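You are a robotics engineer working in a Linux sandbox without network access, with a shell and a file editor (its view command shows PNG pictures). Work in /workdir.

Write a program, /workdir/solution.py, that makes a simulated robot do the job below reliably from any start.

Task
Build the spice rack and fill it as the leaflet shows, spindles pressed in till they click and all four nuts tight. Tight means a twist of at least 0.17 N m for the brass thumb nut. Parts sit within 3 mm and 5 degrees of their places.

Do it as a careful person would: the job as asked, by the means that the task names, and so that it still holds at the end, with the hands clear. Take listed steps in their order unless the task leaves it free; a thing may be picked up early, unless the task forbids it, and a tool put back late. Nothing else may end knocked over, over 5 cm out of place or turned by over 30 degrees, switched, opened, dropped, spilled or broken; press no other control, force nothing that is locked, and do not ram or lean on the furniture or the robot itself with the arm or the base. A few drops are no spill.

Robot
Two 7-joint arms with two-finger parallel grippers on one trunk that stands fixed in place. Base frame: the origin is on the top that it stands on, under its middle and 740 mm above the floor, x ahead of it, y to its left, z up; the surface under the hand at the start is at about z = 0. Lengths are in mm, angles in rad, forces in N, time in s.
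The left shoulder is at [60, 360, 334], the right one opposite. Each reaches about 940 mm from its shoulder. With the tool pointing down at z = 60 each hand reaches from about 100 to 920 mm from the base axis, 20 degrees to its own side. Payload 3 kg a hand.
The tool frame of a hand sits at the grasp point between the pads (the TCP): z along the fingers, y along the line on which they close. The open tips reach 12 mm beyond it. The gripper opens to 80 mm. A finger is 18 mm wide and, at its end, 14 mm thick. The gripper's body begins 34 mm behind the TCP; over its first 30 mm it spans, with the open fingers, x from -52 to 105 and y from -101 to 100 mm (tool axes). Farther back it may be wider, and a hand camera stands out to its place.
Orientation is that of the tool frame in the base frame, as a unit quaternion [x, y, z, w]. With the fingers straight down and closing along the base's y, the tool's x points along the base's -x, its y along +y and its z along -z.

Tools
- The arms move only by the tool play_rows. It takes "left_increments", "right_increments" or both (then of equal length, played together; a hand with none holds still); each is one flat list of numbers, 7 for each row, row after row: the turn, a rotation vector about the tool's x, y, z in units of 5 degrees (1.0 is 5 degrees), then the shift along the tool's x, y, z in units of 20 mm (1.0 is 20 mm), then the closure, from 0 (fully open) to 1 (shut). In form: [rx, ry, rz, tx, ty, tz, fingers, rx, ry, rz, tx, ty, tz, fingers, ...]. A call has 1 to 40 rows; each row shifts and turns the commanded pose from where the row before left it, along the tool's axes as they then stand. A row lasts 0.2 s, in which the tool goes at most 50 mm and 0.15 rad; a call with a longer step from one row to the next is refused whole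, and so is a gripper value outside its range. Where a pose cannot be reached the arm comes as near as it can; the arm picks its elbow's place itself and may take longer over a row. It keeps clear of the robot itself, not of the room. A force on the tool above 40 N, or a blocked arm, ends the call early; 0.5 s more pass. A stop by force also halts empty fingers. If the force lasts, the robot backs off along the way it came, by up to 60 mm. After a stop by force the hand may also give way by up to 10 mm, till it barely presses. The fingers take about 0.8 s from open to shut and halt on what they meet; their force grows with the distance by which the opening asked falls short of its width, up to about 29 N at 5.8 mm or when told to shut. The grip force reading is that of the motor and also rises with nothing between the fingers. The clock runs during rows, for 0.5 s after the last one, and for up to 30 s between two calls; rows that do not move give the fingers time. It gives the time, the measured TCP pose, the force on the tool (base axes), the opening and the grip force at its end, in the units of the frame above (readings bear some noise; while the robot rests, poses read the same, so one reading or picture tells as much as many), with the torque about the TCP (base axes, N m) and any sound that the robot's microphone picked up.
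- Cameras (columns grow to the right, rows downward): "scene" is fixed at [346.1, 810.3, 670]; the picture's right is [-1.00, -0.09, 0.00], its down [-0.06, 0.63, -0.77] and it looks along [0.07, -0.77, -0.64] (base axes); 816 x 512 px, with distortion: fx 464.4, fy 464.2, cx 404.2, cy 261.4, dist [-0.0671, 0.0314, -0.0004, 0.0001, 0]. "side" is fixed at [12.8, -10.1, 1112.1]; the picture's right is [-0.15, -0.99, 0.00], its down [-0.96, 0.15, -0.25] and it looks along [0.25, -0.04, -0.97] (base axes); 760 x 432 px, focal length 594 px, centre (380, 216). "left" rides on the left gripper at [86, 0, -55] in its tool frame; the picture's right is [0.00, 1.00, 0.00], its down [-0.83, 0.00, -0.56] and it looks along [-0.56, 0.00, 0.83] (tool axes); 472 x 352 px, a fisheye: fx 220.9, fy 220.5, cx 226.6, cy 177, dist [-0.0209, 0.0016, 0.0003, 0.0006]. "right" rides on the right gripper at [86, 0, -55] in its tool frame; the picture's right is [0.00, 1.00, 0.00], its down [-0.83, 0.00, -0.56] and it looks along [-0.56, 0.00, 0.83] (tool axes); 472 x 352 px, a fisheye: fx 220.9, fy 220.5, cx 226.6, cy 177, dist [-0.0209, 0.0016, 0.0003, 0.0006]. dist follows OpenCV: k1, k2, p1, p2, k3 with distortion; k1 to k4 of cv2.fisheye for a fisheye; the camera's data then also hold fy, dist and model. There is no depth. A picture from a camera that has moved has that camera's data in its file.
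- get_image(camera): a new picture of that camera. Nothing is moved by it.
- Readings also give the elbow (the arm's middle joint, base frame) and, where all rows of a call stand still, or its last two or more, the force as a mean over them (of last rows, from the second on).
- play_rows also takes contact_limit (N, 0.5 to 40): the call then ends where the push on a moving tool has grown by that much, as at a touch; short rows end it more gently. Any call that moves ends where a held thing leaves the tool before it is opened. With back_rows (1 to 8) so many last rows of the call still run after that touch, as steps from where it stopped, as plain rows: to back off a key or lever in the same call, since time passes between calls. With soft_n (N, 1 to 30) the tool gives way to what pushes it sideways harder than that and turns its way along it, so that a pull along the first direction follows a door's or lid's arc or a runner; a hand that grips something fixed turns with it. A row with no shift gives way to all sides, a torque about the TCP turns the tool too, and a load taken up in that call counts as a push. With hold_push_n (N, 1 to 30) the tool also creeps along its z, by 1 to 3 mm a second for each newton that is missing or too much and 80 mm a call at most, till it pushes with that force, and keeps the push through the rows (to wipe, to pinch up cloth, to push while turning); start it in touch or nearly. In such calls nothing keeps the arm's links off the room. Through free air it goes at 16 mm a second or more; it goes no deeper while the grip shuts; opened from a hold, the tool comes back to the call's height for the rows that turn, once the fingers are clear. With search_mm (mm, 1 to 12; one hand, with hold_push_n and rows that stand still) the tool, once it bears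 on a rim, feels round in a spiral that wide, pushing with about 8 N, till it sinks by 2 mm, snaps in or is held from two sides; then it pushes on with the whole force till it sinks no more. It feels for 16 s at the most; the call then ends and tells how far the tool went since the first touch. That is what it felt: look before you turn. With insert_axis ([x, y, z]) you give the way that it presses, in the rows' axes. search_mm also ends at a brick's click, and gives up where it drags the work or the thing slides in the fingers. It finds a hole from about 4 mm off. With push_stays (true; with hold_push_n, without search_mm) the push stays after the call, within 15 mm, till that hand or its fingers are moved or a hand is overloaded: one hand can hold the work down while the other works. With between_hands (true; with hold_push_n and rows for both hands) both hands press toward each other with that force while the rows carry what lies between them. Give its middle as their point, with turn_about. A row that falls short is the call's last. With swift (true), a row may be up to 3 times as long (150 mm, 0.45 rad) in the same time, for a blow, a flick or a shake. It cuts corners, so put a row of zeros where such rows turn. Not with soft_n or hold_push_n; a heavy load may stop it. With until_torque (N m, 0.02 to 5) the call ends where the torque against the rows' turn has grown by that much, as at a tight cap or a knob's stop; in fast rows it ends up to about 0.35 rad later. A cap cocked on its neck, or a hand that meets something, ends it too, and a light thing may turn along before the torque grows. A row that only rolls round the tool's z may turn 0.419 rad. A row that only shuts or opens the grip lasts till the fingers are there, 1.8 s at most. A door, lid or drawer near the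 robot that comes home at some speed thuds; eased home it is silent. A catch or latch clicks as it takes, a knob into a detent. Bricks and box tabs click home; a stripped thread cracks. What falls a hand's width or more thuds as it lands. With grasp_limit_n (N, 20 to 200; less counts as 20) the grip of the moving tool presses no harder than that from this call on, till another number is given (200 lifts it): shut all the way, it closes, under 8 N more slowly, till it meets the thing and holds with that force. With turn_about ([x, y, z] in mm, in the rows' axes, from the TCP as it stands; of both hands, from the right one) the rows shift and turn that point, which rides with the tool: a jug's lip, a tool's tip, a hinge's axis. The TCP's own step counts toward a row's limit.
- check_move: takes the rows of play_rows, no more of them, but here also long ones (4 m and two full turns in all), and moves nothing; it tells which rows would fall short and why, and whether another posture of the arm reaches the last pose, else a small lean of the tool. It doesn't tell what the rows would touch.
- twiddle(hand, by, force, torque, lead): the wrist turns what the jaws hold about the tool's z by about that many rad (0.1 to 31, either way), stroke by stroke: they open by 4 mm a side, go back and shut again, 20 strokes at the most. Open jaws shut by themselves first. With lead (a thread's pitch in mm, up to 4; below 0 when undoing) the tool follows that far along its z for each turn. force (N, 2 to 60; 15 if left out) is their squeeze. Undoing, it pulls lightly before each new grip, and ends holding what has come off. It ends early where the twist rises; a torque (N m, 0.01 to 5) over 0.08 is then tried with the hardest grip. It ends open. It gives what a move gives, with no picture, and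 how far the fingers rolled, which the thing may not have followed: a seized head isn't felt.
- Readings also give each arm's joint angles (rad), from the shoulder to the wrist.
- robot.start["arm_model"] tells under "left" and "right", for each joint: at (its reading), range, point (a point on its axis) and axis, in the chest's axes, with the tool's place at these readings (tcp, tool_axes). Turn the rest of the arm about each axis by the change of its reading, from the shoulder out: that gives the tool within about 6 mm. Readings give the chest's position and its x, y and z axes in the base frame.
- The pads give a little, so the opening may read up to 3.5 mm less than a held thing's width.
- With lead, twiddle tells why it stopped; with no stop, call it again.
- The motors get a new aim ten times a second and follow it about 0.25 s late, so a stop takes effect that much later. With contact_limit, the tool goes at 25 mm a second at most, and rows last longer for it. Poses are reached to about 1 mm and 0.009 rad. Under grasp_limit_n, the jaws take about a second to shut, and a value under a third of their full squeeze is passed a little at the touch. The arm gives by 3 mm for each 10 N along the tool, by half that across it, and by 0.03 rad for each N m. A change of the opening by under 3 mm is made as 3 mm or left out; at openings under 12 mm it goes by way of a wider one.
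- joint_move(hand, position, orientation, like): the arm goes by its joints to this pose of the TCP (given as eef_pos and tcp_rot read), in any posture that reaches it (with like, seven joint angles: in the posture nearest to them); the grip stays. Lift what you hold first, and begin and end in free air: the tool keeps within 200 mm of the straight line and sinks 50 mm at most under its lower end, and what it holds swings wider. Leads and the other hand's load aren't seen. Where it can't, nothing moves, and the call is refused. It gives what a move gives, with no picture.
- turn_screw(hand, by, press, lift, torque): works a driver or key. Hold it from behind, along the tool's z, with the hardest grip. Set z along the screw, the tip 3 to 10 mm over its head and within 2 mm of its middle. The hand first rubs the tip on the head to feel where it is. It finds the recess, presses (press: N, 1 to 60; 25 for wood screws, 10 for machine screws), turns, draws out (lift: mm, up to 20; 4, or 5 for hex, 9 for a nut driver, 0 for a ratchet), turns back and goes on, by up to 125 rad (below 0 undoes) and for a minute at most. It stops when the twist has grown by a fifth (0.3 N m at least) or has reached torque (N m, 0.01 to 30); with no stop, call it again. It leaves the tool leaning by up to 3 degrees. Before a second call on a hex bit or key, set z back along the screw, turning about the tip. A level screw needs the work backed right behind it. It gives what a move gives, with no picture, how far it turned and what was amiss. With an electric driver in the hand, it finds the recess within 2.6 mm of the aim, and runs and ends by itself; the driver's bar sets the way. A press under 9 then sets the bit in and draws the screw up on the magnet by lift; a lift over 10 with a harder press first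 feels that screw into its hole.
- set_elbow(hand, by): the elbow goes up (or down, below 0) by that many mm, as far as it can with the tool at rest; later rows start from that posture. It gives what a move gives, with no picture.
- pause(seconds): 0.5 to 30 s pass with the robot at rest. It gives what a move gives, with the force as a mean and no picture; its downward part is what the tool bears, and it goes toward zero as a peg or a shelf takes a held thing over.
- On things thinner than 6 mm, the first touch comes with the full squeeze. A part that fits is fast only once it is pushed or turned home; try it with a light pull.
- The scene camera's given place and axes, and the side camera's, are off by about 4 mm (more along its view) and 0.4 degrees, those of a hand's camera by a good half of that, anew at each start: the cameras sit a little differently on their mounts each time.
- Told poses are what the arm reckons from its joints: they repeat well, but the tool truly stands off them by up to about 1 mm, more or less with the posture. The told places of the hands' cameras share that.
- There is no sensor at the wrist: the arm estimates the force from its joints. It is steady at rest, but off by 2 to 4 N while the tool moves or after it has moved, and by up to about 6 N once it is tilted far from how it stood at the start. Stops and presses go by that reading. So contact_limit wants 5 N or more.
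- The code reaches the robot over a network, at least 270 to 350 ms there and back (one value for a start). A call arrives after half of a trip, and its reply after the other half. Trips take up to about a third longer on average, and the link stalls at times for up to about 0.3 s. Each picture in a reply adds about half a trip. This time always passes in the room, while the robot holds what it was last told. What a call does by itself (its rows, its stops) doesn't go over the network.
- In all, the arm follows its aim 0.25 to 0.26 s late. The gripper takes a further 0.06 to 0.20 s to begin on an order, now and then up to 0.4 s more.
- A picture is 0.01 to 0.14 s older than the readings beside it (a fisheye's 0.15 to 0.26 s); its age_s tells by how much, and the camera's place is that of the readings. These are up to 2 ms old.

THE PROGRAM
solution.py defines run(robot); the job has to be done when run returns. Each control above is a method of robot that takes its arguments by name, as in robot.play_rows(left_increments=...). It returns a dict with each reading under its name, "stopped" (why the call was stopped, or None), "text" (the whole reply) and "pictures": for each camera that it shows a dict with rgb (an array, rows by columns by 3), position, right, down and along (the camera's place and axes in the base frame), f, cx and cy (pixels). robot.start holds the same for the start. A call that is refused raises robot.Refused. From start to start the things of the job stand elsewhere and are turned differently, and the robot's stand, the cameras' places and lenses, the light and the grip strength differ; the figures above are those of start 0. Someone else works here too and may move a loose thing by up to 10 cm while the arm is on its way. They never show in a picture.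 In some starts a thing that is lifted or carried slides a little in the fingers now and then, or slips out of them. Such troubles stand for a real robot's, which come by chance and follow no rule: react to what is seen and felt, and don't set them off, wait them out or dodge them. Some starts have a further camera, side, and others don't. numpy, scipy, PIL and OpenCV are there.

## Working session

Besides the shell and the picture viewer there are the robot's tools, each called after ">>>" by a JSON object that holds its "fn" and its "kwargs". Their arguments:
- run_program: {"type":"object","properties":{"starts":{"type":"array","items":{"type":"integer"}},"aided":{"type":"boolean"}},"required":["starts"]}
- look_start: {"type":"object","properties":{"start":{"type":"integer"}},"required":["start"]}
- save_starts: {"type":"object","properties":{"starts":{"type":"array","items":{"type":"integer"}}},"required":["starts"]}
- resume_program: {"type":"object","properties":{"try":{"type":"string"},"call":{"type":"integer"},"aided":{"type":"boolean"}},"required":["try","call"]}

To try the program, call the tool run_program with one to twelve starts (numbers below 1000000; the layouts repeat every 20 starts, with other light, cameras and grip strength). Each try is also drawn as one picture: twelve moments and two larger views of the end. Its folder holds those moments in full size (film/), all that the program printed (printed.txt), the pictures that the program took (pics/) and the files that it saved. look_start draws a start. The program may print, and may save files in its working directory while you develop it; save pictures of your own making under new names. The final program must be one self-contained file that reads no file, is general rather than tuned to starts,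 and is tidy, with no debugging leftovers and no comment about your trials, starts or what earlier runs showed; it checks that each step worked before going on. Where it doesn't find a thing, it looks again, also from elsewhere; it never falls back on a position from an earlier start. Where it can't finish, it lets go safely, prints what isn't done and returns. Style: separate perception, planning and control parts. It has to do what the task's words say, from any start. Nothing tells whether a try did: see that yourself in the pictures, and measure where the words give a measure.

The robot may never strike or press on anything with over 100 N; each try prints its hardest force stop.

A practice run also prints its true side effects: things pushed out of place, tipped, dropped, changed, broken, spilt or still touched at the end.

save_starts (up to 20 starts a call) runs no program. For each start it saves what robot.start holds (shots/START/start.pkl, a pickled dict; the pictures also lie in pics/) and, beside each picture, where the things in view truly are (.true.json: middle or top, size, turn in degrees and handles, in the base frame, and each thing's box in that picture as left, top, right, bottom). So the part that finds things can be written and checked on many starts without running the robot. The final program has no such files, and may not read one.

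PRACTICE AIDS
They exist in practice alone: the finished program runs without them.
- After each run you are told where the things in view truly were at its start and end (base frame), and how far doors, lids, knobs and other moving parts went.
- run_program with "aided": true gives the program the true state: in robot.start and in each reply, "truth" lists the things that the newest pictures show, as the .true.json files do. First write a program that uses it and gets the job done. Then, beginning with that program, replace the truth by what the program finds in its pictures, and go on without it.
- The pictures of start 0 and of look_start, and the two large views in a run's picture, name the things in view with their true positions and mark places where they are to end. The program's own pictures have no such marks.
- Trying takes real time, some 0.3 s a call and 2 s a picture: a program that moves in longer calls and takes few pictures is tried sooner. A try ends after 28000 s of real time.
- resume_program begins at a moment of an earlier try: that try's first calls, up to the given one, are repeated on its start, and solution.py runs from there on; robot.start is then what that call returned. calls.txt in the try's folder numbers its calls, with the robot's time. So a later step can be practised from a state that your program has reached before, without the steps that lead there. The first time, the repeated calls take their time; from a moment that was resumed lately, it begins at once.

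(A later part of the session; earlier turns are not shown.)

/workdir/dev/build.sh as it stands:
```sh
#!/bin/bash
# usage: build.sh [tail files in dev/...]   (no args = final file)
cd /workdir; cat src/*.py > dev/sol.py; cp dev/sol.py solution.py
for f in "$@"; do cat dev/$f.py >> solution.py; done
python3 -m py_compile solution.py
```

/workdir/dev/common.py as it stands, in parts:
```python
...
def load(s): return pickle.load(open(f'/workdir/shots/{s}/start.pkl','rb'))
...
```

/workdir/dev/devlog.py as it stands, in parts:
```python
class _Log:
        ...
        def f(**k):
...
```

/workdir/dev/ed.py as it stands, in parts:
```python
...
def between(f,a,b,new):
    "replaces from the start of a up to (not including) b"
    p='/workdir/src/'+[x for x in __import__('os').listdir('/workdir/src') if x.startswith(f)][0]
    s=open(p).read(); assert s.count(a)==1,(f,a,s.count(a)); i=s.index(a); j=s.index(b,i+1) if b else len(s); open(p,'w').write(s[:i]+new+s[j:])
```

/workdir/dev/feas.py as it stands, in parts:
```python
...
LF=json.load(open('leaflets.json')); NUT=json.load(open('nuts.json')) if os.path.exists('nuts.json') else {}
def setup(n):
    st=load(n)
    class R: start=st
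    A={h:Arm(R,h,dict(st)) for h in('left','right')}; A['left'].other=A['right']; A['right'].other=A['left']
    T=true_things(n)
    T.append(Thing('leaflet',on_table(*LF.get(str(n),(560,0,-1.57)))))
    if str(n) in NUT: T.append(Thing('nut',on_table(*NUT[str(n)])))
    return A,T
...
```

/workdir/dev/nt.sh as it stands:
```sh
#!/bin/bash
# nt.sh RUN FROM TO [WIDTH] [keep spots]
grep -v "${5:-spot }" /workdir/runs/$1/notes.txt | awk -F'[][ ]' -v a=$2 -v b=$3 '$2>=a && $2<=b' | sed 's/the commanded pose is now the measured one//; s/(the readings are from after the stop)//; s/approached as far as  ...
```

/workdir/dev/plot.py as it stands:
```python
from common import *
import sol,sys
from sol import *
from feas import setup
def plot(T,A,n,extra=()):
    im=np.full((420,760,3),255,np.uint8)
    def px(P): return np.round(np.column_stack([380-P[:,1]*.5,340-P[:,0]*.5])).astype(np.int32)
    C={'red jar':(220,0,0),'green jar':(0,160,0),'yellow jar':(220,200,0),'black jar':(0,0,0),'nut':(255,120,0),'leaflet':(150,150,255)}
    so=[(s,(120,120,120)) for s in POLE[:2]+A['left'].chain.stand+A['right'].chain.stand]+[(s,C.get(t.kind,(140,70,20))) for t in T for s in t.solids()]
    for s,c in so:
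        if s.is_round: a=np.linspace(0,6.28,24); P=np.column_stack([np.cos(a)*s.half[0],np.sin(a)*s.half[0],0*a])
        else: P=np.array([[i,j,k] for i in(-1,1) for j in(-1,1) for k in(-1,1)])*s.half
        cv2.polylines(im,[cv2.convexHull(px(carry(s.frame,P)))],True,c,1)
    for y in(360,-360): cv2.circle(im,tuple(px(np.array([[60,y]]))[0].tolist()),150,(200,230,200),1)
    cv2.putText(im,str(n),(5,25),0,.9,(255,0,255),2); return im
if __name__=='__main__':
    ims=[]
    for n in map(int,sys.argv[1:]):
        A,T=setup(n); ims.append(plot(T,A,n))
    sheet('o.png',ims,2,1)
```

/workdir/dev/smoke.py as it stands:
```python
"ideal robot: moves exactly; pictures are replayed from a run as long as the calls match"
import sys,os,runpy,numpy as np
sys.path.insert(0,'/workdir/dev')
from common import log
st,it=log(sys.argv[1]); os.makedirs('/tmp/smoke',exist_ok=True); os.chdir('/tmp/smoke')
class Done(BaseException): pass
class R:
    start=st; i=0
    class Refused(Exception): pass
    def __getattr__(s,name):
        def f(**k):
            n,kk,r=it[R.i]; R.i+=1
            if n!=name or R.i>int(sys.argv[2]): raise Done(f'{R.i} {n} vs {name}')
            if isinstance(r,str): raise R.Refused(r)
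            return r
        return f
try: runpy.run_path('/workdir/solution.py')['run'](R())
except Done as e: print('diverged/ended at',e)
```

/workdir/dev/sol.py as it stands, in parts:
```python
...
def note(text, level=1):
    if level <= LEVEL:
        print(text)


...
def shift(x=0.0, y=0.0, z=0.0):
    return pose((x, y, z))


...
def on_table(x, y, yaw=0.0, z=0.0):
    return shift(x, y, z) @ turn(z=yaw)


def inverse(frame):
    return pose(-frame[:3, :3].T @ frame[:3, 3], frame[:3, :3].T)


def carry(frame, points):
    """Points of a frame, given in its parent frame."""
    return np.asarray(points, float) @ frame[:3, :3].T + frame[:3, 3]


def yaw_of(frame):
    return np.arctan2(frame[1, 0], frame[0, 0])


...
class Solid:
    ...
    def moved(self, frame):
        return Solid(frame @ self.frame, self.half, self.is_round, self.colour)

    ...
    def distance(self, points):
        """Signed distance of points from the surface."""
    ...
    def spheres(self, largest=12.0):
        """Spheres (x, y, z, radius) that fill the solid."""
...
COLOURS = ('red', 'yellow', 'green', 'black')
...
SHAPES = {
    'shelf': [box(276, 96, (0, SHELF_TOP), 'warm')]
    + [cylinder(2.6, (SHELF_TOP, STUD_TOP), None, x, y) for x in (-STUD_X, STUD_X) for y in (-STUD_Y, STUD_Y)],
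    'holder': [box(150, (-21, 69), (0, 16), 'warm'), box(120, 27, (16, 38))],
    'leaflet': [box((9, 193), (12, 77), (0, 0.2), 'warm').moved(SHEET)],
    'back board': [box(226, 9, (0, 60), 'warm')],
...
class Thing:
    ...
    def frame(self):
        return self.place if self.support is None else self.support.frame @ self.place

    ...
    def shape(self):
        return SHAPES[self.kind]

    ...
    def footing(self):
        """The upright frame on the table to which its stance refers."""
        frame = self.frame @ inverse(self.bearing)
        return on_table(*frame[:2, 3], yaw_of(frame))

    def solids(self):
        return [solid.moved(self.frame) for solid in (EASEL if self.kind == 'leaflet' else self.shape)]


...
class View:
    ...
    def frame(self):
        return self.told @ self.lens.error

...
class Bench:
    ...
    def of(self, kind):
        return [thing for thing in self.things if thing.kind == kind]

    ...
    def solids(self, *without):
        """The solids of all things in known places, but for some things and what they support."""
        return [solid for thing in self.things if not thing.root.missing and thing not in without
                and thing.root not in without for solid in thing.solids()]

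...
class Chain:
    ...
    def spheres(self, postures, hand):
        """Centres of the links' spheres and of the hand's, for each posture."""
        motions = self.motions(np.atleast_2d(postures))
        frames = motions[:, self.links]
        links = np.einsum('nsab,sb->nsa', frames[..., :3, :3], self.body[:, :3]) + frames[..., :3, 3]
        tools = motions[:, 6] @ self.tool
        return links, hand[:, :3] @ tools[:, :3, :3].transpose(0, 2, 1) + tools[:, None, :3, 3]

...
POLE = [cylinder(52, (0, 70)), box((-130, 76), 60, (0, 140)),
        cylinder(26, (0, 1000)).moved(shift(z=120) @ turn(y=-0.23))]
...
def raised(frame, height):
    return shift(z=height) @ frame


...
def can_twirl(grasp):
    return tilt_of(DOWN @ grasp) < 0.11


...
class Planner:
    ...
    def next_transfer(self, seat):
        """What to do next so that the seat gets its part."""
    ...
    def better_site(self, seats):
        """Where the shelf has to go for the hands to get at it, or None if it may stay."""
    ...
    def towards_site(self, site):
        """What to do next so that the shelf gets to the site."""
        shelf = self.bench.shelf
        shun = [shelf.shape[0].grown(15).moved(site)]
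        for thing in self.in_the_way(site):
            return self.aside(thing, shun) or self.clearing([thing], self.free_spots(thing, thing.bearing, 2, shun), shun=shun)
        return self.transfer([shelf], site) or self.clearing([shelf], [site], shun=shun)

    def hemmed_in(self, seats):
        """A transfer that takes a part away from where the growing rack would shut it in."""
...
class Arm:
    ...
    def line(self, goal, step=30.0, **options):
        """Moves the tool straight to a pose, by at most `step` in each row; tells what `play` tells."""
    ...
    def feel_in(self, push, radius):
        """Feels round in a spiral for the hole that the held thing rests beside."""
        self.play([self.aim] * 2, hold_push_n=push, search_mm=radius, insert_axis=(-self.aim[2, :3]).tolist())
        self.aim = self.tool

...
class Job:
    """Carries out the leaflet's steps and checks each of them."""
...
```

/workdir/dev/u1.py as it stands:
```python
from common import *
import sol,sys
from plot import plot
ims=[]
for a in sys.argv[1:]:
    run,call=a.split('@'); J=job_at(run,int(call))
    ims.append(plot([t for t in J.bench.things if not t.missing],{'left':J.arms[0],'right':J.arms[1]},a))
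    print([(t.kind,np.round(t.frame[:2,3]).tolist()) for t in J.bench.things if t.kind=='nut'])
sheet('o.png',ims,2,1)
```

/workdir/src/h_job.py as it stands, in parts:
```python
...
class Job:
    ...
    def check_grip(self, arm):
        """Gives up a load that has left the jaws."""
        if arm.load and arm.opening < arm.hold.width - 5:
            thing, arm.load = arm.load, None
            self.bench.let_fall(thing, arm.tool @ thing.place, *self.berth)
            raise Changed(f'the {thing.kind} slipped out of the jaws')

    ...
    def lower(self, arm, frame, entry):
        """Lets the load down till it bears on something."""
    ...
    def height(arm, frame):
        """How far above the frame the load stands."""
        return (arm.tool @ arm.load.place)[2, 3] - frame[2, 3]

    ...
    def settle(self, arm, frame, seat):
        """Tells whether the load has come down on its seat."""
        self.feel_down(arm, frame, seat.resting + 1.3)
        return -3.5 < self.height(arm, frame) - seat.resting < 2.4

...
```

```bash
cd /workdir/dev && ./nt.sh 029_start85 328 350 230; echo; ./nt.sh 029_start89 278 292 230
```

```text
[328 1036s] down [-0.5 0.2 9.5]
[329 1053s] play_rows: the left tool went since the first touch: [-0.1, -4.4, -9.0]
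[329 1053s] felt [3.7 2.3 0.3]
[336 1066s] load z -4.8 pitch 0.0 0.00>1.00 n40
[339 1074s] play_rows: stopped in row 6 (left hand): the force on the tool passed its limit at 40 N ; 
[339 1074s] down [ 0.1 -0. -2.1]
[341 1078s] SETBACK the nut did not go in
[341 1078s] nut by right cost 0.1 stance 0 tilt 0.0>0.0 x 0
[350 1094s] areas [(0, 0, 1003), (0, 0, 1003), (1, 39, 847), (1, 0, 868), (2, 39, 870), (2, 2, 892), (3, -90, 867), (3, 0, 871)]
[350 1094s] hole -0.17

[282 618s] TRUE held bored rail [-0.5 -0.1 0. ] tilt 0 yaw -0.6
[282 618s] load z -0.3 pitch 0.6 0.12>1.00 n50
[282 618s] TRUE shelf [-0.4 0.2 0.5] tilt 0 yaw -0.1
[285 626s] down [ 0.1 -0.1 18.8]
[286 646s] play_rows: the right tool went since the first touch: [-4.4, 0.1, -3.2] | stopped in row 2 (right hand): the force on the tool passed its limit at 40 N ; 
[286 646s] felt [-0.7 4.3 -3.5]
[288 648s] nut by left cost 0.1 stance 0 tilt 0.0>0.0 x 0
```

```bash
cd /workdir/dev && sed -n '/^\[31[0-9]/,/^\[352/p' ../runs/029_start85/notes.txt | cut -c1-200 | head -60; echo; sed -n '/^\[27[0-9]/,/^\[310/p' ../runs/029_start89/notes.txt | cut -c1-200 | head -50; tail -30 ../runs/029_start89/printed.txt | cut -c1-200; ls ../runs/029_start89 | head -20
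```

```text
[314 1007s]   spot nut 0 1.00 0.97 [ 428. -166.]
[314 1007s]   spot nut 0 0.99 0.95 [ 428. -166.]
[314 1007s]   hole -0.19
[317 1016s]   grip 21.4 miss [-0.5  0.4  0.7]
[325 1028s]   load z -0.4 pitch 0.0 0.46>0.56 n27
[325 1028s]   spot shelf 0 0.66 0.74 [ 299. -176.]
[325 1028s]   spot shelf 0 0.56 0.75 [ 299. -176.]
[325 1028s]   spot shelf 0 0.54 0.30 [ 299. -207.]
[325 1028s]   spot shelf 0 0.59 0.76 [ 299. -176.]
[325 1028s]   TRUE shelf [1.  0.  0.5] tilt 0 yaw 0.7
[328 1036s]   down [-0.5  0.2  9.5]
[329 1053s]     play_rows: the left tool went since the first touch: [-0.1, -4.4, -9.0]
[329 1053s]   felt [3.7 2.3 0.3]
[336 1066s]   load z -4.8 pitch 0.0 0.00>1.00 n40
[339 1074s]     play_rows: stopped in row 6 (left hand): the force on the tool passed its limit at 40 N (the readings are from after the stop); the commanded pose is now the measured one
[339 1074s]   down [ 0.1 -0.  -2.1]
[341 1078s] SETBACK the nut did not go in
[341 1078s] nut by right cost 0.1 stance 0 tilt 0.0>0.0 x 0
[350 1094s]   spot nut 0 1.00 1.00 [300.  79.]
[350 1094s]   spot nut 0 1.00 1.00 [300.  79.]
[350 1094s]   spot nut 1 0.99 0.57 [296.  75.]
[350 1094s]   spot nut 1 0.98 0.51 [293.  79.]
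[350 1094s]   spot nut 2 0.99 0.55 [307.  84.]
[350 1094s]   spot nut 2 0.98 0.64 [309.  79.]
[350 1094s]   spot nut 3 1.00 0.64 [300.  79.]
[350 1094s]   spot nut 3 1.00 0.65 [300.  79.]
[350 1094s]   areas [(0, 0, 1003), (0, 0, 1003), (1, 39, 847), (1, 0, 868), (2, 39, 870), (2, 2, 892), (3, -90, 867), (3, 0, 871)]
[350 1094s]   hole -0.17
[353 1103s]   grip 21.2 miss [ 0.2 -0.6  0.3]
[360 1115s]   load z 0.4 pitch -0.0 0.37>0.61 n36
[360 1115s]   spot shelf 0 0.75 0.66 [ 305. -172.]
[360 1115s]   spot shelf 0 0.64 0.22 [ 304. -179.]
[360 1115s]   spot shelf 0 0.71 0.66 [ 305. -172.]
[360 1115s]   TRUE shelf [0.4 0.3 0.5] tilt 0 yaw -0.5
[363 1124s]   down [0.4 0.4 5.6]
[365 1179s]     twiddle: fingers rolled: 16.005 | strokes: 6
[365 1179s]   nut 16.0 [ 0.3 -1.8 -0.6]
[367 1240s]     twiddle: fingers rolled: 15.708 | strokes: 6
[367 1240s]   nut 15.7 [-0.3 -1.4  0.7]
[369 1278s]     twiddle: fingers rolled: 5.637 | strokes: 4 | stopped: torque
[369 1278s]   nut 5.6 [-1.5  0.3 -0.5]
[371 1292s]     twiddle: fingers rolled: 0.262 | strokes: 2 | stopped: torque
[372 1294s] nut by right cost 1.3 stance 0 tilt 0.4>0.4 x 0 to [320.  80.]
[381 1314s]   spot nut 0 0.99 0.95 [ 64. 111.]
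[381 1314s]   spot nut 0 0.99 0.95 [ 64. 111.]
[381 1314s]   TRUE nut [0.3 1.  0.5] tilt 0
[381 1314s]   hole -0.23
[384 1323s]   grip 0.0
[384 1323s] SETBACK the jaws did not close on the nut
[386 1326s] nut by right cost 1.6 stance 0 tilt 0.2>0.2 x 0 to [320.  80.]
[396 1348s]   spot nut 0 1.00 1.00 [122. 124.]
[396 1348s]   spot nut 1 1.00 0.48 [116. 119.]
[396 1348s]   spot nut 2 1.00 0.50 [127. 118.]
[396 1348s]   spot nut 3 1.00 0.69 [122. 125.]
[396 1348s]   areas [(0, 0, 1249), (1, 46, 1081), (2, -45, 1120), (3, -89, 1105)]
[396 1348s]   TRUE nut [-0.6 -0.1  0.5] tilt 0
[396 1348s]   hole -0.06
[396 1348s] SETBACK the way down is not as planned
[396 1348s] nut by right cost 0.8 stance 0 tilt 0.0>0.0 x 0 to [320.  80.]
[402 1363s]   spot nut 0 1.00 1.00 [122. 124.]

[273 600s]   spot bored rail 0 0.96 0.79 [291. 142.]
[273 600s]   spot bored rail 0 0.88 0.65 [311. 137.]
[273 600s]   spot bored rail 0 0.88 0.65 [263. 148.]
[273 600s]   spot bored rail 0 0.96 0.79 [291. 142.]
[273 600s]   TRUE bored rail [-0.4  0.5  0. ] tilt 0 yaw 0.7
[276 609s]   grip 19.1 miss [-0.3 -0.4  0.5]
[282 618s]   TRUE held bored rail [-0.5 -0.1  0. ] tilt 0 yaw -0.6
[282 618s]   load z -0.3 pitch 0.6 0.12>1.00 n50
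[282 618s]   spot shelf 0 0.84 0.99 [321. -60.]
[282 618s]   spot shelf 0 0.84 0.99 [321. -60.]
[282 618s]   TRUE shelf [-0.4  0.2  0.5] tilt 0 yaw -0.1
[285 626s]   down [ 0.1 -0.1 18.8]
[286 646s]     play_rows: the right tool went since the first touch: [-4.4, 0.1, -3.2] | stopped in row 2 (right hand): the force on the tool passed its limit at 40 N (the readings are from after the 
[286 646s]   felt [-0.7  4.3 -3.5]
[288 648s] nut by left cost 0.1 stance 0 tilt 0.0>0.0 x 0
[298 670s]   spot nut 0 1.00 1.00 [520. 100.]
[298 670s]   spot nut 0 1.00 1.00 [520. 100.]
[298 670s]   hole 0.03
[301 678s]   grip 19.8 miss [-0.1  0.4  0.6]
[309 691s]   load z -0.3 pitch 0.0 0.26>0.55 n40
[309 691s]   spot shelf 0 0.83 0.77 [317. -60.]
[309 691s]   spot shelf 0 0.71 0.77 [317. -60.]
[309 691s]   spot shelf 0 0.83 0.77 [317. -60.]
[309 691s]   TRUE shelf [-0.5  0.2  0.5] tilt 0 yaw -0.2
[312 700s]   down [-0.2  0.3  5.7]
[314 761s]     twiddle: fingers rolled: 16.005 | strokes: 7
[314 761s]   nut 16.0 [-1.7  1.4  1.2]
[316 823s]     twiddle: fingers rolled: 16.005 | strokes: 7
[316 823s]   nut 16.0 [0.5 1.5 0.6]
[318 852s]     twiddle: fingers rolled: 4.992 | strokes: 4 | stopped: torque
[318 852s]   nut 5.0 [1.1 1.9 0.3]
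[320 867s]     twiddle: fingers rolled: 0.244 | strokes: 2 | stopped: torque
[321 868s] nut by left cost 0.2 stance 0 tilt 0.0>0.0 x 0
[329 884s]   spot nut 0 1.00 0.95 [ 146. -123.]
[329 884s]   spot nut 0 1.00 0.94 [ 146. -123.]
[329 884s]   TRUE nut [-0.6  0.3  0.5] tilt 0
[329 884s]   hole -0.17
[332 893s]   grip 21.1 miss [-0.5 -0.4  0.9]
[340 906s]   TRUE held nut [-0.5 -0.1 -0.3] tilt 0
[340 906s]   load z -1.9 pitch -0.0 0.79>1.00 n13
[340 906s]   spot shelf 0 0.88 0.92 [320. -58.]
[340 906s]   spot shelf 0 0.87 0.92 [320. -58.]
[340 906s]   TRUE shelf [0.4 0.8 0.5] tilt 0 yaw 0.3
[343 914s]   down [-0.3  0.2  5.7]
[345 976s]     twiddle: fingers rolled: 16.005 | strokes: 7
[345 976s]   nut 16.0 [ 0.3 -0.2  0.6]
[347 1040s]     twiddle: fingers rolled: 16.005 | strokes: 7
[347 1040s]   nut 16.0 [0.  0.6 1. ]
[349 1072s]     twiddle: fingers rolled: 6.178 | strokes: 4 | stopped: torque
[349 1072s]   nut 6.2 [0.5 1.6 1.3]
The rack is built and filled.
calls 599 sim 1929 real 1667 cpu 143
calls.txt
film
film.png
log.stream
notes.txt
pics
printed.txt
solution.py
states.stream
```

```bash
cd /workdir/dev && cat calls.py; python calls.py 029_start89@284,285,286,287 | cut -c1-600; python calls.py 029_start85@327,328,329,338,339 | cut -c1-600; grep -h "  down \|  felt " ../runs/029_start*/notes.txt ../runs/025_start*/notes.txt | grep -B1 felt | cut -c1-100 | head -70
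```

```text
from common import *
import sys
for a in sys.argv[1:]:
  run,cs=a.split('@'); st,it=log(run); print(run)
  for c in map(int,cs.split(',')):
    n,k,r=it[c-1]; h=k.get('hand') or k.get('camera') or ('left' if 'left_increments' in k else 'right')
    if isinstance(r,str) or n=='get_image': print(c,n); continue
    print(c,n[:5],len(k.get(h+'_increments',[]))//7,k.get('contact_limit',''),r[h+'_eef_pos'],'F',r[h+'_ft_force'],'o',r[h+'_opening'],r[h+'_grip_force'],np.round(r[h+'_joint angles'],2),(r['stopped'] or '')[:70])
029_start89
284 play_ 1 12 [288.2, -29.9, 113.0] F [0.2, 0.8, 1.0] o 19.1 37.2 [ 0.87  0.04  0.09  2.72 -0.02  0.38 -0.42] 
285 play_ 10 8 [288.2, -29.2, 100.9] F [-0.9, 1.5, 0.4] o 19.1 37.3 [ 0.87  0.08  0.09  2.72 -0.03  0.34 -0.4 ] stopped in row 5 (right hand): the force on the tool changed by as muc
286 play_ 2  [283.8, -29.2, 78.5] F [1.5, 1.2, 0.4] o 19.1 36.9 [ 0.86  0.15  0.1   2.72 -0.06  0.27 -0.38] stopped in row 2 (right hand): the force on the tool passed its limit 
287 play_ 1  [284.2, -29.4, 78.4] F [1.2, 1.5, 0.1] o 32.1 0.2 [ 0.86  0.15  0.1   2.72 -0.06  0.27 -0.38] 
029_start85
327 play_ 2 12 [339.2, -48.8, 114.1] F [0.4, 0.3, 1.7] o 21.4 20.7 [ 0.92  0.24  0.05  2.42 -0.02  0.49 -1.12] 
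328 play_ 8 8 [339.2, -48.8, 102.2] F [0.3, -0.9, 1.3] o 21.4 20.9 [ 0.92  0.27  0.05  2.42 -0.03  0.46 -1.11] stopped in row 4 (left hand): the force on the tool changed by as much
329 play_ 2  [338.9, -53.4, 93.0] F [3.9, 1.6, 6.6] o 21.2 21.1 [ 0.89  0.3   0.08  2.4  -0.04  0.44 -1.13] 
338 play_ 10 12 [299.9, 80.1, 24.2] F [0.5, 0.6, -0.2] o 21.2 20.9 [ 0.85  0.31 -0.    2.77 -0.06  0.06  1.7 ] 
339 play_ 6 8 [299.7, 79.7, 12.6] F [0.6, 0.2, 1.2] o 21.2 21.4 [ 0.86  0.36 -0.01  2.76 -0.06  0.03  1.7 ] stopped in row 6 (left hand): the force on the tool passed its limit a
[257 553s]   down [ 0.2 -1.  18.5]
[258 572s]   felt [ 0.2  3.4 -3.3]
--
[265 629s]   down [ 0.4  0.5 18.6]
[266 648s]   felt [-1.4  3.6 -2.5]
--
[324 919s]   down [-0.1 -0.  10.2]
[325 936s]   felt [-0.6  0.1  5.1]
--
[428 1489s]   down [-0.1 -0.3 11.5]
[429 1494s]   felt [ 3.2 -0.9  5.6]
--
[295 679s]   down [-0.   0.1 19.2]
[296 682s]   felt [-0.6  0.4  0.3]
[317 726s]   down [-0.3 -1.3 19.6]
[318 729s]   felt [-0.7 -0.5  0. ]
[340 772s]   down [0.2 0.4 8.3]
[341 789s]   felt [ 0.6 -0.9  4.8]
--
[476 1690s]   down [ 0.2 -0.   5.4]
[477 1708s]   felt [-1.9  0.9 -1.1]
[497 1750s]   down [-0.1 -0.5  5.9]
[498 1753s]   felt [ 0.3 -0.3  0.1]
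--
[248 515s]   down [-0.  -0.3  8.3]
[249 533s]   felt [0.2 0.3 5.8]
--
[354 1206s]   down [0.1 0.1 9.8]
[355 1224s]   felt [-2.3  0.2  5.2]
--
[71 164s]   down [ 0.1 -0.2  1.9]
[72 182s]   felt [ 1.3 -0.7 -1.5]
[93 225s]   down [ 0.2 -0.1  8.4]
[94 243s]   felt [ 0.6  0.6 -2.1]
--
[328 1036s]   down [-0.5  0.2  9.5]
[329 1053s]   felt [3.7 2.3 0.3]
--
[317 842s]   down [ 0.1  0.2 10. ]
[318 860s]   felt [1.1 0.9 3.6]
--
[211 453s]   down [ 0.1  0.2 68.5]
[212 475s]   felt [-1.9 -1.6 -0.9]
--
[342 887s]   down [-0.2 -0.4 10.8]
[343 891s]   felt [-2.3 -1.5  5.5]
--
[515 1708s]   down [-0.6 -0.3  5.4]
[516 1711s]   felt [-1.1 -0.5  0.1]
--
[149 331s]   down [-0.3 -0.3  7.2]
[150 350s]   felt [ 1.  -0.6  0.1]
--
[292 671s]   down [-0.  -0.2 19.2]
[293 674s]   felt [-0.9  0.3  0.4]
[317 720s]   down [ 0.1  0.2 18.6]
[318 739s]   felt [ 0.5  0.8 -2.5]
--
[471 1503s]   down [-0.2  0.1  9.2]
[472 1521s]   felt [-0.1  1.2  5.1]
--
[262 579s]   down [-0.5 -0.4 18.9]
[263 583s]   felt [-0.1 -0.1 -0.3]
[285 626s]   down [ 0.1 -0.1 18.8]
[286 646s]   felt [-0.7  4.3 -3.5]
--
[89 206s]   down [-0.7  0.1  4.2]
[90 224s]   felt [ 0.7 -0.  -2.1]
--
[301 815s]   down [-0.1  0.3 10.9]
```

```bash
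cd /workdir && sed -n '/^class Bench/,$p' src/c2_search.py
```

```text
class Bench:
    """What is believed about the things on the table, kept up to date from views."""

    def __init__(self, fixed):
        self.fixed, self.jar_order = fixed, None
        self.leaflet, self.shelf, self.holder = Thing('leaflet'), Thing('shelf'), Thing('holder')
        self.landmarks = [self.leaflet, *(Thing(f'{colour} jar') for colour in COLOURS), self.shelf]
        self.things = [*self.landmarks, self.holder, Thing('back board', shift(z=16), self.holder),
                       *(Thing('spindle', shift(x, 48, 6), self.holder) for x in (-50, 0, 50)),
                       *map(Thing, ['grooved rail', 'bored rail'] + 2 * ['end board'] + 4 * ['nut'])]

    def of(self, kind):
        return [thing for thing in self.things if thing.kind == kind]

    def missing(self):
        return [thing for thing in self.things if thing.missing]

    def loose(self):
        """The parts that stand on the table by themselves."""
        return [thing for thing in self.things if thing.support is None and not thing.missing
                and thing not in (self.leaflet, self.shelf, self.holder)]

    def solids(self, *without):
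        """The solids of all things in known places, but for some things and what they support."""
        return [solid for thing in self.things if not thing.root.missing and thing not in without
                and thing.root not in without for solid in thing.solids()]

    def outline(self, thing, frame):
        """The shape of a thing together with what it supports, and with the marks that tell it when it lies."""
        marks = [] if is_upright(frame) else STRIPES.get(thing.kind, [])
        return thing.shape + marks + [s.moved(part.place) for part in self.things if part.support is thing for s in part.shape]

    def fit(self, thing, frame, views, reaches=(8, 4, 2, 2), **options):
        freedom = STANDING_ROUND if thing.shape[0].is_round and is_upright(frame) else STANDING
        return Fit(self.outline(thing, frame), frame, views, self.fixed + self.solids(thing), freedom, reaches, **options)

    def refine(self, things, views, least_share=0.5):
        for thing in things:
            fit = self.fit(thing, thing.frame, views, (3, 2))
            if fit.share > least_share and fit.count > 15:
                thing.place = fit.frame

    def calibrate(self, views):
        """Corrects the seat of one hand's camera, and the shelf's place, from views all round the shelf."""
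        lens = views[0].lens
        fit = self.fit(self.shelf, self.shelf.frame, views, (10, 6, 3, 2, 2), calibrate=True)
        note(f'calibrated {np.round(fit.values[6:], 1)} {fit.share:.2f}', 2)
        lens.is_calibrated = fit.share > 0.5
        if lens.is_calibrated:
            self.shelf.place = fit.frame
        else:
            lens.error = np.eye(4)

    def bareness(self, thing, views):
        return bare_share(views, thing.solids()[0], self.fixed + self.solids(thing))

    def take_stock(self, views, wanted):
        """Searches the whole table for those of the wanted things that are missing, or are not in their places."""
        for thing in self.loose():
            thing.missing = thing in wanted and self.bareness(thing, views) > 0.6
        search = Search(views, self.fixed)
        search.leave_out(self.solids())
        for thing in [thing for thing in wanted if thing.missing]:
            thing.fallen = thing.place is not None and len(STANCES[thing.kind]) > 1
            if thing is self.leaflet:
                score, frame, self.jar_order = search.diagram()
                note(f'leaflet {score:.2f} {self.jar_order}', 2)
                if score > 0.45:
                    thing.place, thing.missing = self.fit(thing, frame, views).frame, False
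            else:
                self._spot(thing, search, (4, 2, 2))
            if not thing.missing:
                search.leave_out([s for part in self.things if part.root is thing for s in part.solids()])

    def _spot(self, thing, search, reaches):
        """Takes the best of the places and stances that a search offers for a thing, if it is good enough."""
        before, was, found = None, UPRIGHT, []
        if thing.place is not None:
            before, was = thing.footing, thing.stance
        least_share = 0.3 if all(view.lens.is_calibrated for view in search.views) else 0.05
        widest_yaw = np.pi if thing is self.holder and before is None else np.pi / 2
        for index in range(len(STANCES[thing.kind])) if thing.fallen else [was]:
            stance = STANCES[thing.kind][index]
            if thing.kind in JARS and index != UPRIGHT:
                offers = search.lying_jars(thing.shape[0].colour, 3)
            else:
                offers = search.candidates([s.moved(stance) for s in self.outline(thing, stance)], 3, widest_yaw, before)
            for score, frame in offers:
                if score > max(0.35, offers[0][0] - 0.15) or frame is before and score > 0:
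                    fit = self.fit(thing, frame @ stance, search.views, reaches)
                    merit = score + 0.6 * fit.share + 0.15 * (frame is before and index == was)
                    note(f'  spot {thing.kind} {index} {score:.2f} {fit.share:.2f} {np.round(fit.frame[:2, 3])}', 3)
                    if merit > 0.75 and (fit.share > least_share or fit.count < 15 or thing.kind in JARS and index != UPRIGHT):
                        found.append((merit, fit.frame))
        rivals = [frame for _, frame in found] + ([thing.place] if was != UPRIGHT else [])
        if found:
            thing.place, thing.missing = max(found, key=lambda pair: pair[0])[1], False
        if found and thing.fallen and thing.kind not in JARS:
            middle, others = thing.solids()[0].frame[:3, 3], self.fixed + self.solids(thing)
            rivals = [frame for frame in rivals if np.linalg.norm(thing.shape[0].moved(frame).frame[:3, 3] - middle) < 30]
            areas = [explained_area(search.views, [s.moved(frame) for s in thing.shape], others) for frame in rivals]
            note(f'  areas {[(Thing(thing.kind, f).stance, int(np.degrees(yaw_of(Thing(thing.kind, f).footing))), int(a)) for f, a in zip(rivals, areas)]}', 3)
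            thing.place = rivals[np.argmax(areas)]

    def tell_apart(self, shelf_views, views):
        """Settles on which side of the shelf the groove lies, and which rail is the bored one."""
        side = [(x, STUD_Y, SHELF_TOP) for x in (-100, -84, -28, 28, 84, 100)]
        groove = darkness(shelf_views, self.shelf.frame, side, np.multiply(side, (1, -1, 1)), self.fixed + self.solids(self.shelf))
        if groove < 0:
            self.shelf.place = self.shelf.place @ turn(z=np.pi)
        rails = sorted(self.of('grooved rail') + self.of('bored rail'), key=lambda rail: self.holes(rail, views))
        rails[0].kind, rails[1].kind = 'grooved rail', 'bored rail'
        note(f'groove {groove:.2f} holes {np.round([self.holes(r, views) for r in rails], 2)}', 2)

    def holes(self, rail, views):
        """How plainly a rail shows the three holes of the bored one."""
        spots = [(x, 0, 10) for x in SPINDLE_X]
        return darkness(views, rail.frame, spots, np.add(spots, (20, 0, 0)), self.fixed + self.solids(rail))

    def examine(self, thing, views):
        """Settles from close by what the look at the whole left open about a part that is to be taken."""
        if thing.kind == 'back board' and thing.support is self.holder:
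            fit = Fit(thing.shape, thing.frame, views, self.fixed + self.solids(thing), (6, 0.7, 0, 0, 0, 0.5), pivot=thing.frame)
            note(f'  board {np.round(fit.values[[0, 1, 5]], 1)} {fit.share:.2f}', 3)
            thing.place = inverse(self.holder.frame) @ fit.frame
        elif thing.kind == 'nut' and thing.support is None:
            turned = self.fit(thing, thing.footing @ STANCES['nut'][UPSIDE_DOWN], views).frame
            rim = [(7, 0, 0), (0, 7, 0), (-7, 0, 0), (0, -7, 0)]
            hole = darkness(views, turned, np.multiply(rim, 0.15), rim, self.fixed + self.solids(thing))
            note(f'  hole {hole:.2f}', 3)
            if hole > 0.5:
                thing.place, thing.fallen = turned, False
            elif thing.stance == UPSIDE_DOWN:
                thing.place = thing.footing

    def follow_up(self, views, target, point=None):
        """Finds the target anew near its place, and checks the things round a point; gives those that are gone."""
        bareness = {target: 1.0} if target else {}
        near = []
        for thing in self.things if point is not None else ():
            if thing.support is None and not thing.missing and thing not in (self.leaflet, target):
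                distance = thing.solids()[0].distance(point)
                share = self.bareness(thing, views) if distance < 230 else 0
                if share > 0.25:
                    bareness[thing] = share
                elif distance < 130:
                    near.append(thing)
        for thing in bareness:
            thing.missing = True
        for thing, share in bareness.items():
            reach = 130 + np.linalg.norm(thing.solids()[0].extent[:2])
            search = Search(views, self.fixed, [(middle - reach, middle + reach) for middle in thing.place[:2, 3]])
            search.leave_out(self.solids())
            stance = thing.stance
            self._spot(thing, search, (8, 4, 2, 2))
            thing.fallen &= thing.stance == stance
            thing.missing &= bool(share > 0.6)
        self.refine(near, views, 0.7)
        return [thing for thing in bareness if thing.missing]

    def place_in_hand(self, thing, views):
        """Where a held part sits in the tool frame, if it has plainly slid down or swung; else None."""
        down = -thing.place[:3, 2]
        pivot = pose(rotation=np.column_stack([np.cross((0, 1, 0), down), (0, 1, 0), down]))
        swings = 0.5 if thing.kind == 'nut' or 'jar' in thing.kind else 10
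        others = self.fixed + self.solids()
        still = Fit(thing.shape, thing.place, views, others, np.full(6, 0.02), (2,), pivot, in_hand=True)
        fit = Fit(thing.shape, thing.place, views, others, (0.5, 0.5, 8, 0.5, swings, 0.5), (14, 10, 8, 4, 4, 2, 2), pivot, in_hand=True)
        slid, swung = fit.values[2] - 1.3, fit.values[4] / 100
        note(f'  load z {slid:.1f} pitch {np.degrees(swung):.1f} {still.share:.2f}>{fit.share:.2f} n{fit.count}', 3)
        slid *= slid > (1.8 if 'rail' in thing.kind else 4.2)
        swung *= slid > 0 or abs(swung) > min(3 / thing.shape[0].half[0], 0.13)
        if fit.share > max(0.75, still.share + 0.15) and fit.count > 20 and (slid or swung):
            note('  LOAD MOVED', 2)
            return pivot @ shift(z=slid) @ turn(y=swung) @ inverse(pivot) @ thing.place
        return None

    def let_fall(self, thing, frame, support, place, seat):
        """A part that fell from the frame is expected at its last place on a support if it hung over that."""
        thing.place, thing.support, thing.seat, thing.fallen = place, support, seat, True
        if support is None or np.linalg.norm(thing.frame[:2, 3] - frame[:2, 3]) > 10:
            thing.place, thing.support, thing.seat = on_table(*frame[:2, 3], yaw_of(frame)), None, None
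            thing.missing = True
        self.things.append(thing)

    def not_there(self, thing):
        """The jaws did not get a thing: its stance is then in doubt, or, if it was already, that it is on its support."""
        if thing.support and thing.fallen:
            thing.place, thing.support, thing.seat = on_table(*thing.frame[:2, 3], yaw_of(thing.frame)), None, None
            thing.missing = True
        elif thing.support is not self.shelf:
            thing.fallen = len(STANCES[thing.kind]) > 1
```

```bash
cd /workdir/dev && python - <<'E'
from ed import *
between('h','    def feel_down(self, arm, frame, enough):','    def settle(self, arm, frame, seat):','''    def push_down(self, arm, frame, enough):
        if self.height(arm, frame) > enough:
            arm.line(raised(arm.aim, -self.height(arm, frame) - 3), 2, contact_limit=9)
            note(f'  pressed {np.round((inverse(frame) @ arm.tool @ arm.load.place)[:3, 3], 1)}', 2)
        self.check_grip(arm)

    def feel_down(self, arm, frame, enough):
        """Feels for the way in wherever the load rests on a rim, till it is low enough or gets no lower."""
        before = np.inf
        self.push_down(arm, frame, enough)
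        while enough < self.height(arm, frame) < before - 1.5:
            before = self.height(arm, frame)
            arm.feel_in(10, min(4 + 2 * self.misfits, 9))
            note(f'  felt {np.round((inverse(frame) @ arm.tool @ arm.load.place)[:3, 3], 1)}', 2)
            self.push_down(arm, frame, enough)

''')
E
cat ed.py; sed -n '/def push_down/,/def click_home/p' ../src/h_job.py | tail -12; ./build.sh devlog; cd /workdir/dev; cat leaflets.json | head -c 600; echo; cat nuts.json; python - <<'E'
from feas import *
rows=[];G=[]
for n in range(20):
    A,T=setup(n); fixed=POLE[:2]+A['left'].chain.stand+A['right'].chain.stand
    for t in T:
        if t.kind in('spindle','back board','leaflet'): continue
        s=t.solids()[0]; sp=s.spheres(6) if False else None
        P=carry(s.frame,np.array([[i,j,0] for i in np.linspace(-1,1,25) for j in(-1,0,1)])*s.half) if not s.is_round else s.frame[:3,3][None]
        r=s.half[0] if s.is_round else 0
        g=min(f.distance(P).min()-r for f in fixed)
        o=min(x.solids()[0].distance(P*(1,1,0)+(0,0,x.solids()[0].frame[2,3])).min()-r for x in T if x is not t and x.kind not in('spindle','back board','leaflet'))
        rows.append((t.kind,*t.frame[:2,3],g,o,min(np.hypot(t.frame[0,3]-60,abs(t.frame[1,3])-360),999),np.hypot(*t.frame[:2,3]),np.degrees(yaw_of(t.frame))))
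for k in sorted({r[0] for r in rows}):
    R=np.array([r[1:] for r in rows if r[0]==k]); f=lambda i:np.round(np.percentile(R[:,i],[0,10,50,90,100])).astype(int).tolist()
    print(k,'x',f(0),'y',f(1),'gapR',f(2)[:3],'gapO',f(3)[:3],'axis',f(4)[:3],'r',f(5))
E
```

```text
def sub(f,a,b,n=1):
    p='/workdir/src/'+[x for x in __import__('os').listdir('/workdir/src') if x.startswith(f)][0]
    s=open(p).read(); assert s.count(a)>=1,(f,a); assert n==0 or s.count(a)==n,(f,a,s.count(a)); open(p,'w').write(s.replace(a,b))
def between(f,a,b,new):
    "replaces from the start of a up to (not including) b"
    p='/workdir/src/'+[x for x in __import__('os').listdir('/workdir/src') if x.startswith(f)][0]
    s=open(p).read(); assert s.count(a)==1,(f,a,s.count(a)); i=s.index(a); j=s.index(b,i+1) if b else len(s); open(p,'w').write(s[:i]+new+s[j:])
        while enough < self.height(arm, frame) < before - 1.5:
            before = self.height(arm, frame)
            arm.feel_in(10, min(4 + 2 * self.misfits, 9))
            note(f'  felt {np.round((inverse(frame) @ arm.tool @ arm.load.place)[:3, 3], 1)}', 2)
            self.push_down(arm, frame, enough)

    def settle(self, arm, frame, seat):
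        """Tells whether the load has come down on its seat."""
        self.feel_down(arm, frame, seat.resting + 1.3)
        return -3.5 < self.height(arm, frame) - seat.resting < 2.4

    def click_home(self, arm, frame, seat):
{"0": [521, 29, -1.64], "1": [426, -193, -1.68], "2": [569, 119, -1.61], "4": [545, -81, -1.68], "5": [559, -207, -1.54], "6": [498, 194, -1.63], "7": [547, 54, -1.62], "8": [559, -295, -1.55], "9": [497, -258, -1.56], "11": [493, 107, -1.62], "12": [555, 44, -1.62], "15": [562.0527043789939, 143.4734318514851, -1.4959364790841299], "18": [503.7206691947087, 165.75041235424516, -1.5430256902014756], "19": [562.4646822593796, 201.0250790301279, -1.5152978215491797], "3": [548, -25, -1.68], "10": [577, -159, -1.57]}
{"1": [423, 74], "4": [420, -119], "5": [427, -167], "6": [245, 343], "7": [304, 340], "8": [521, -154], "9": [325, -38], "12": [447, 230], "0": [328, 168], "2": [471, 435], "3": [365, -191], "10": [94, 63], "11": [354, 238]}black jar x [60, 80, 318, 452, 505] y [-547, -431, -220, 1, 112] gapR [36, 57, 175] gapO [35, 42, 61] axis [138, 193, 280] r [120, 164, 439, 528, 584]
bored rail x [169, 223, 354, 477, 526] y [29, 96, 356, 474, 568] gapR [15, 57, 122] gapO [22, 27, 48] axis [194, 262, 320] r [198, 311, 508, 646, 681]
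end board x [95, 122, 266, 421, 509] y [-658, -400, -36, 256, 388] gapR [3, 42, 150] gapO [18, 27, 43] axis [136, 168, 303] r [128, 199, 380, 555, 695]
green jar x [-21, 103, 197, 481, 511] y [-619, -531, -412, -115, 2] gapR [26, 46, 82] gapO [37, 62, 90] axis [135, 145, 193] r [155, 315, 488, 644, 754]
grooved rail x [95, 200, 341, 415, 463] y [120, 212, 334, 575, 625] gapR [16, 42, 127] gapO [23, 28, 52] axis [135, 235, 313] r [228, 390, 499, 620, 733]
holder x [257, 272, 371, 429, 451] y [-568, -506, -365, -165, -118] gapR [50, 81, 184] gapO [29, 38, 62] axis [223, 229, 334] r [341, 420, 481, 641, 647]
nut x [55, 135, 326, 449, 522] y [-191, -64, 106, 425, 629] gapR [26, 51, 230] gapO [21, 30, 49] axis [110, 201, 343] r [112, 169, 412, 541, 693]
red jar x [99, 120, 253, 439, 472] y [-681, -659, -358, -136, -19] gapR [63, 92, 187] gapO [46, 49, 86] axis [157, 187, 305] r [207, 238, 521, 694, 742]
shelf x [186, 189, 288, 352, 365] y [-299, -207, -64, 144, 167] gapR [17, 39, 116] gapO [18, 23, 36] axis [212, 242, 316] r [210, 250, 317, 384, 472]
yellow jar x [121, 218, 412, 473, 521] y [-242, -93, 92, 335, 425] gapR [54, 139, 304] gapO [23, 30, 60] axis [243, 276, 414] r [151, 242, 444, 584, 615]
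```

```bash
cd /workdir/dev && cat > lmc.py <<'E'
"lmc.py FROM TO: planner-only builds on random layouts"
from feas import *
import pickle
if not os.path.exists('pool.pkl'):
    pool={}
    for n in range(20):
        A,T=setup(n)
        for t in T:
            if t.kind!='leaflet' or str(n) in LF: pool.setdefault(t.kind,[]).append((*t.frame[:2,3],yaw_of(t.frame)))
    pickle.dump(pool,open('pool.pkl','wb'))
pool=pickle.load(open('pool.pkl','rb')); ST=load(0)
def outline(t):
    out=[]
    for s in [t.solids()[0]]+([x.moved(t.frame@shift(z=16)) for x in SHAPES['back board']] if t.kind=='holder' else []):
        if s.is_round: a=np.linspace(0,6.28,16); out.append(s.frame[:3,3]+s.half[0]*np.column_stack([np.cos(a),np.sin(a),0*a]))
        else: out.append(carry(s.frame,np.array([[i,j,0] for i in np.linspace(-1,1,25) for j in np.linspace(-1,1,7)])*s.half))
    return np.concatenate(out)
def layout(seed):
    rng=np.random.default_rng(seed)
    class R: start=ST
    J=Job(R); B=J.bench; done=[]
    order=[B.leaflet,B.shelf,B.holder]+[t for t in B.things if t.support is None and t not in(B.leaflet,B.shelf,B.holder)]
    for t in order:
        for k in range(3000):
            x,y,a=pool[t.kind][rng.integers(len(pool[t.kind]))]; s=(15,60,.03) if t is B.leaflet else (45,60,.25)
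            t.place=on_table(x+rng.normal(0,s[0]),y+rng.normal(0,s[1]),a+rng.normal(0,s[2]))
            if t is B.leaflet: break
            P=outline(t); x,y=t.place[:2,3]
            if x>525 or x<40 or abs(y)>690 or np.hypot(x,y)>750 or P[:,0].max()>660: continue
            if t is B.shelf and not 180<x<370 or t is B.holder and not 250<x<455: continue
            if min(f.distance(P).min() for f in B.fixed)<(26 if t.shape[0].is_round else 15): continue
            if np.hypot(x-60,abs(y)-360)<(108 if t.kind=='nut' else 132): continue
            Q=P*(1,1,0); ok=True
            for o in done:
                if o is B.leaflet: ok&=min(s.distance(Q+(0,0,10)).min() for s in o.solids())>20
                else: ok&=np.linalg.norm(Q[:,None]-outline(o)*(1,1,0),axis=-1).min()>(35 if 'jar' in t.kind+o.kind else 22) and o.solids()[0].distance(Q+(0,0,5)).min()>0
            if ok: break
        t.missing=False; done.append(t)
    B.jar_order=COLOURS; return J
def say(t): return f"{t.thing.kind[:2]}{t.arm.name[0]}{t.cost:.0f}"
def build(J):
    B,P,seats,out=J.bench,J.planner,J.seats,[]; bad=[]
    def move(t): t.thing.place=t.end.frame; t.thing.place=t.thing.footing@t.thing.bearing
    site=P.better_site(seats)
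    for k in range(8) if site is not None else ():
        t=P.towards_site(site)
        if not t: out.append('SITE!'); break
        out.append('S'+say(t)); move(t)
        if t.thing is B.shelf: break
    for k in range(8):
        t=P.hemmed_in(seats)
        if not t: break
        out.append('H'+say(t)); move(t)
    for seat in seats:
        for k in range(7):
            t=P.next_transfer(seat)
            if not t: break
            if t.cost>3 or not t.seat: out.append(say(t)+('' if t.seat else '>'))
            if t.seat:
                again=t.thing.seat is seat
                t.thing.place,t.thing.support,t.thing.seat=raised(seat.place,seat.resting),B.shelf,seat
                if seat.kind!='nut' or again or can_twirl(t.grasp): t.thing.place,t.thing.fitted=seat.place,True; break
            else: move(t)
        if not (t and t.thing.fitted):
            left=[x for x in B.of(seat.kind) if not x.fitted]
            bad.append(f"{seat.kind}{'' if not t else ' LOOP'} {[np.round(x.frame[:2,3]).astype(int).tolist() for x in left]}->{np.round((B.shelf.frame@seat.place)[:2,3]).astype(int).tolist()}")
            if os.environ.get('STOP'): return out,bad,seat
            x=left[0]; x.place,x.support,x.fitted=seat.place,B.shelf,True
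    return out,bad,None
if __name__=='__main__':
    sol.note=lambda *a:None
    for seed in (range(int(sys.argv[1]),int(sys.argv[2])) if len(sys.argv)>2 else map(int,sys.argv[1].split(','))):
        t0=time.time(); out,bad,_=build(layout(seed))
        print(seed,'FAIL' if bad else 'ok',bad or '',' '.join(out),'%.0fs'%(time.time()-t0),flush=True)
E
export OMP_NUM_THREADS=1 OPENBLAS_NUM_THREADS=1; timeout 400 python lmc.py 0 4
```

```text
0 ok  enl3> nul10> 32s
1 ok  Snur1 Sshl0 nur2> 18s
2 ok  Senl0 Sshl0 nur2> grr3 27s
3 ok  enr4 bol4 nul2> grr4 37s
```

```bash
cd /workdir/dev && export OMP_NUM_THREADS=1 OPENBLAS_NUM_THREADS=1; nohup nice python lmc.py 4 150 > lmc1.txt 2>&1 &
cd /workdir/dev && timeout 500 python smoke.py 025_start13 70 2>&1 | tail -5
```

```text
diverged/ended at 72 joint_move vs joint_move
```

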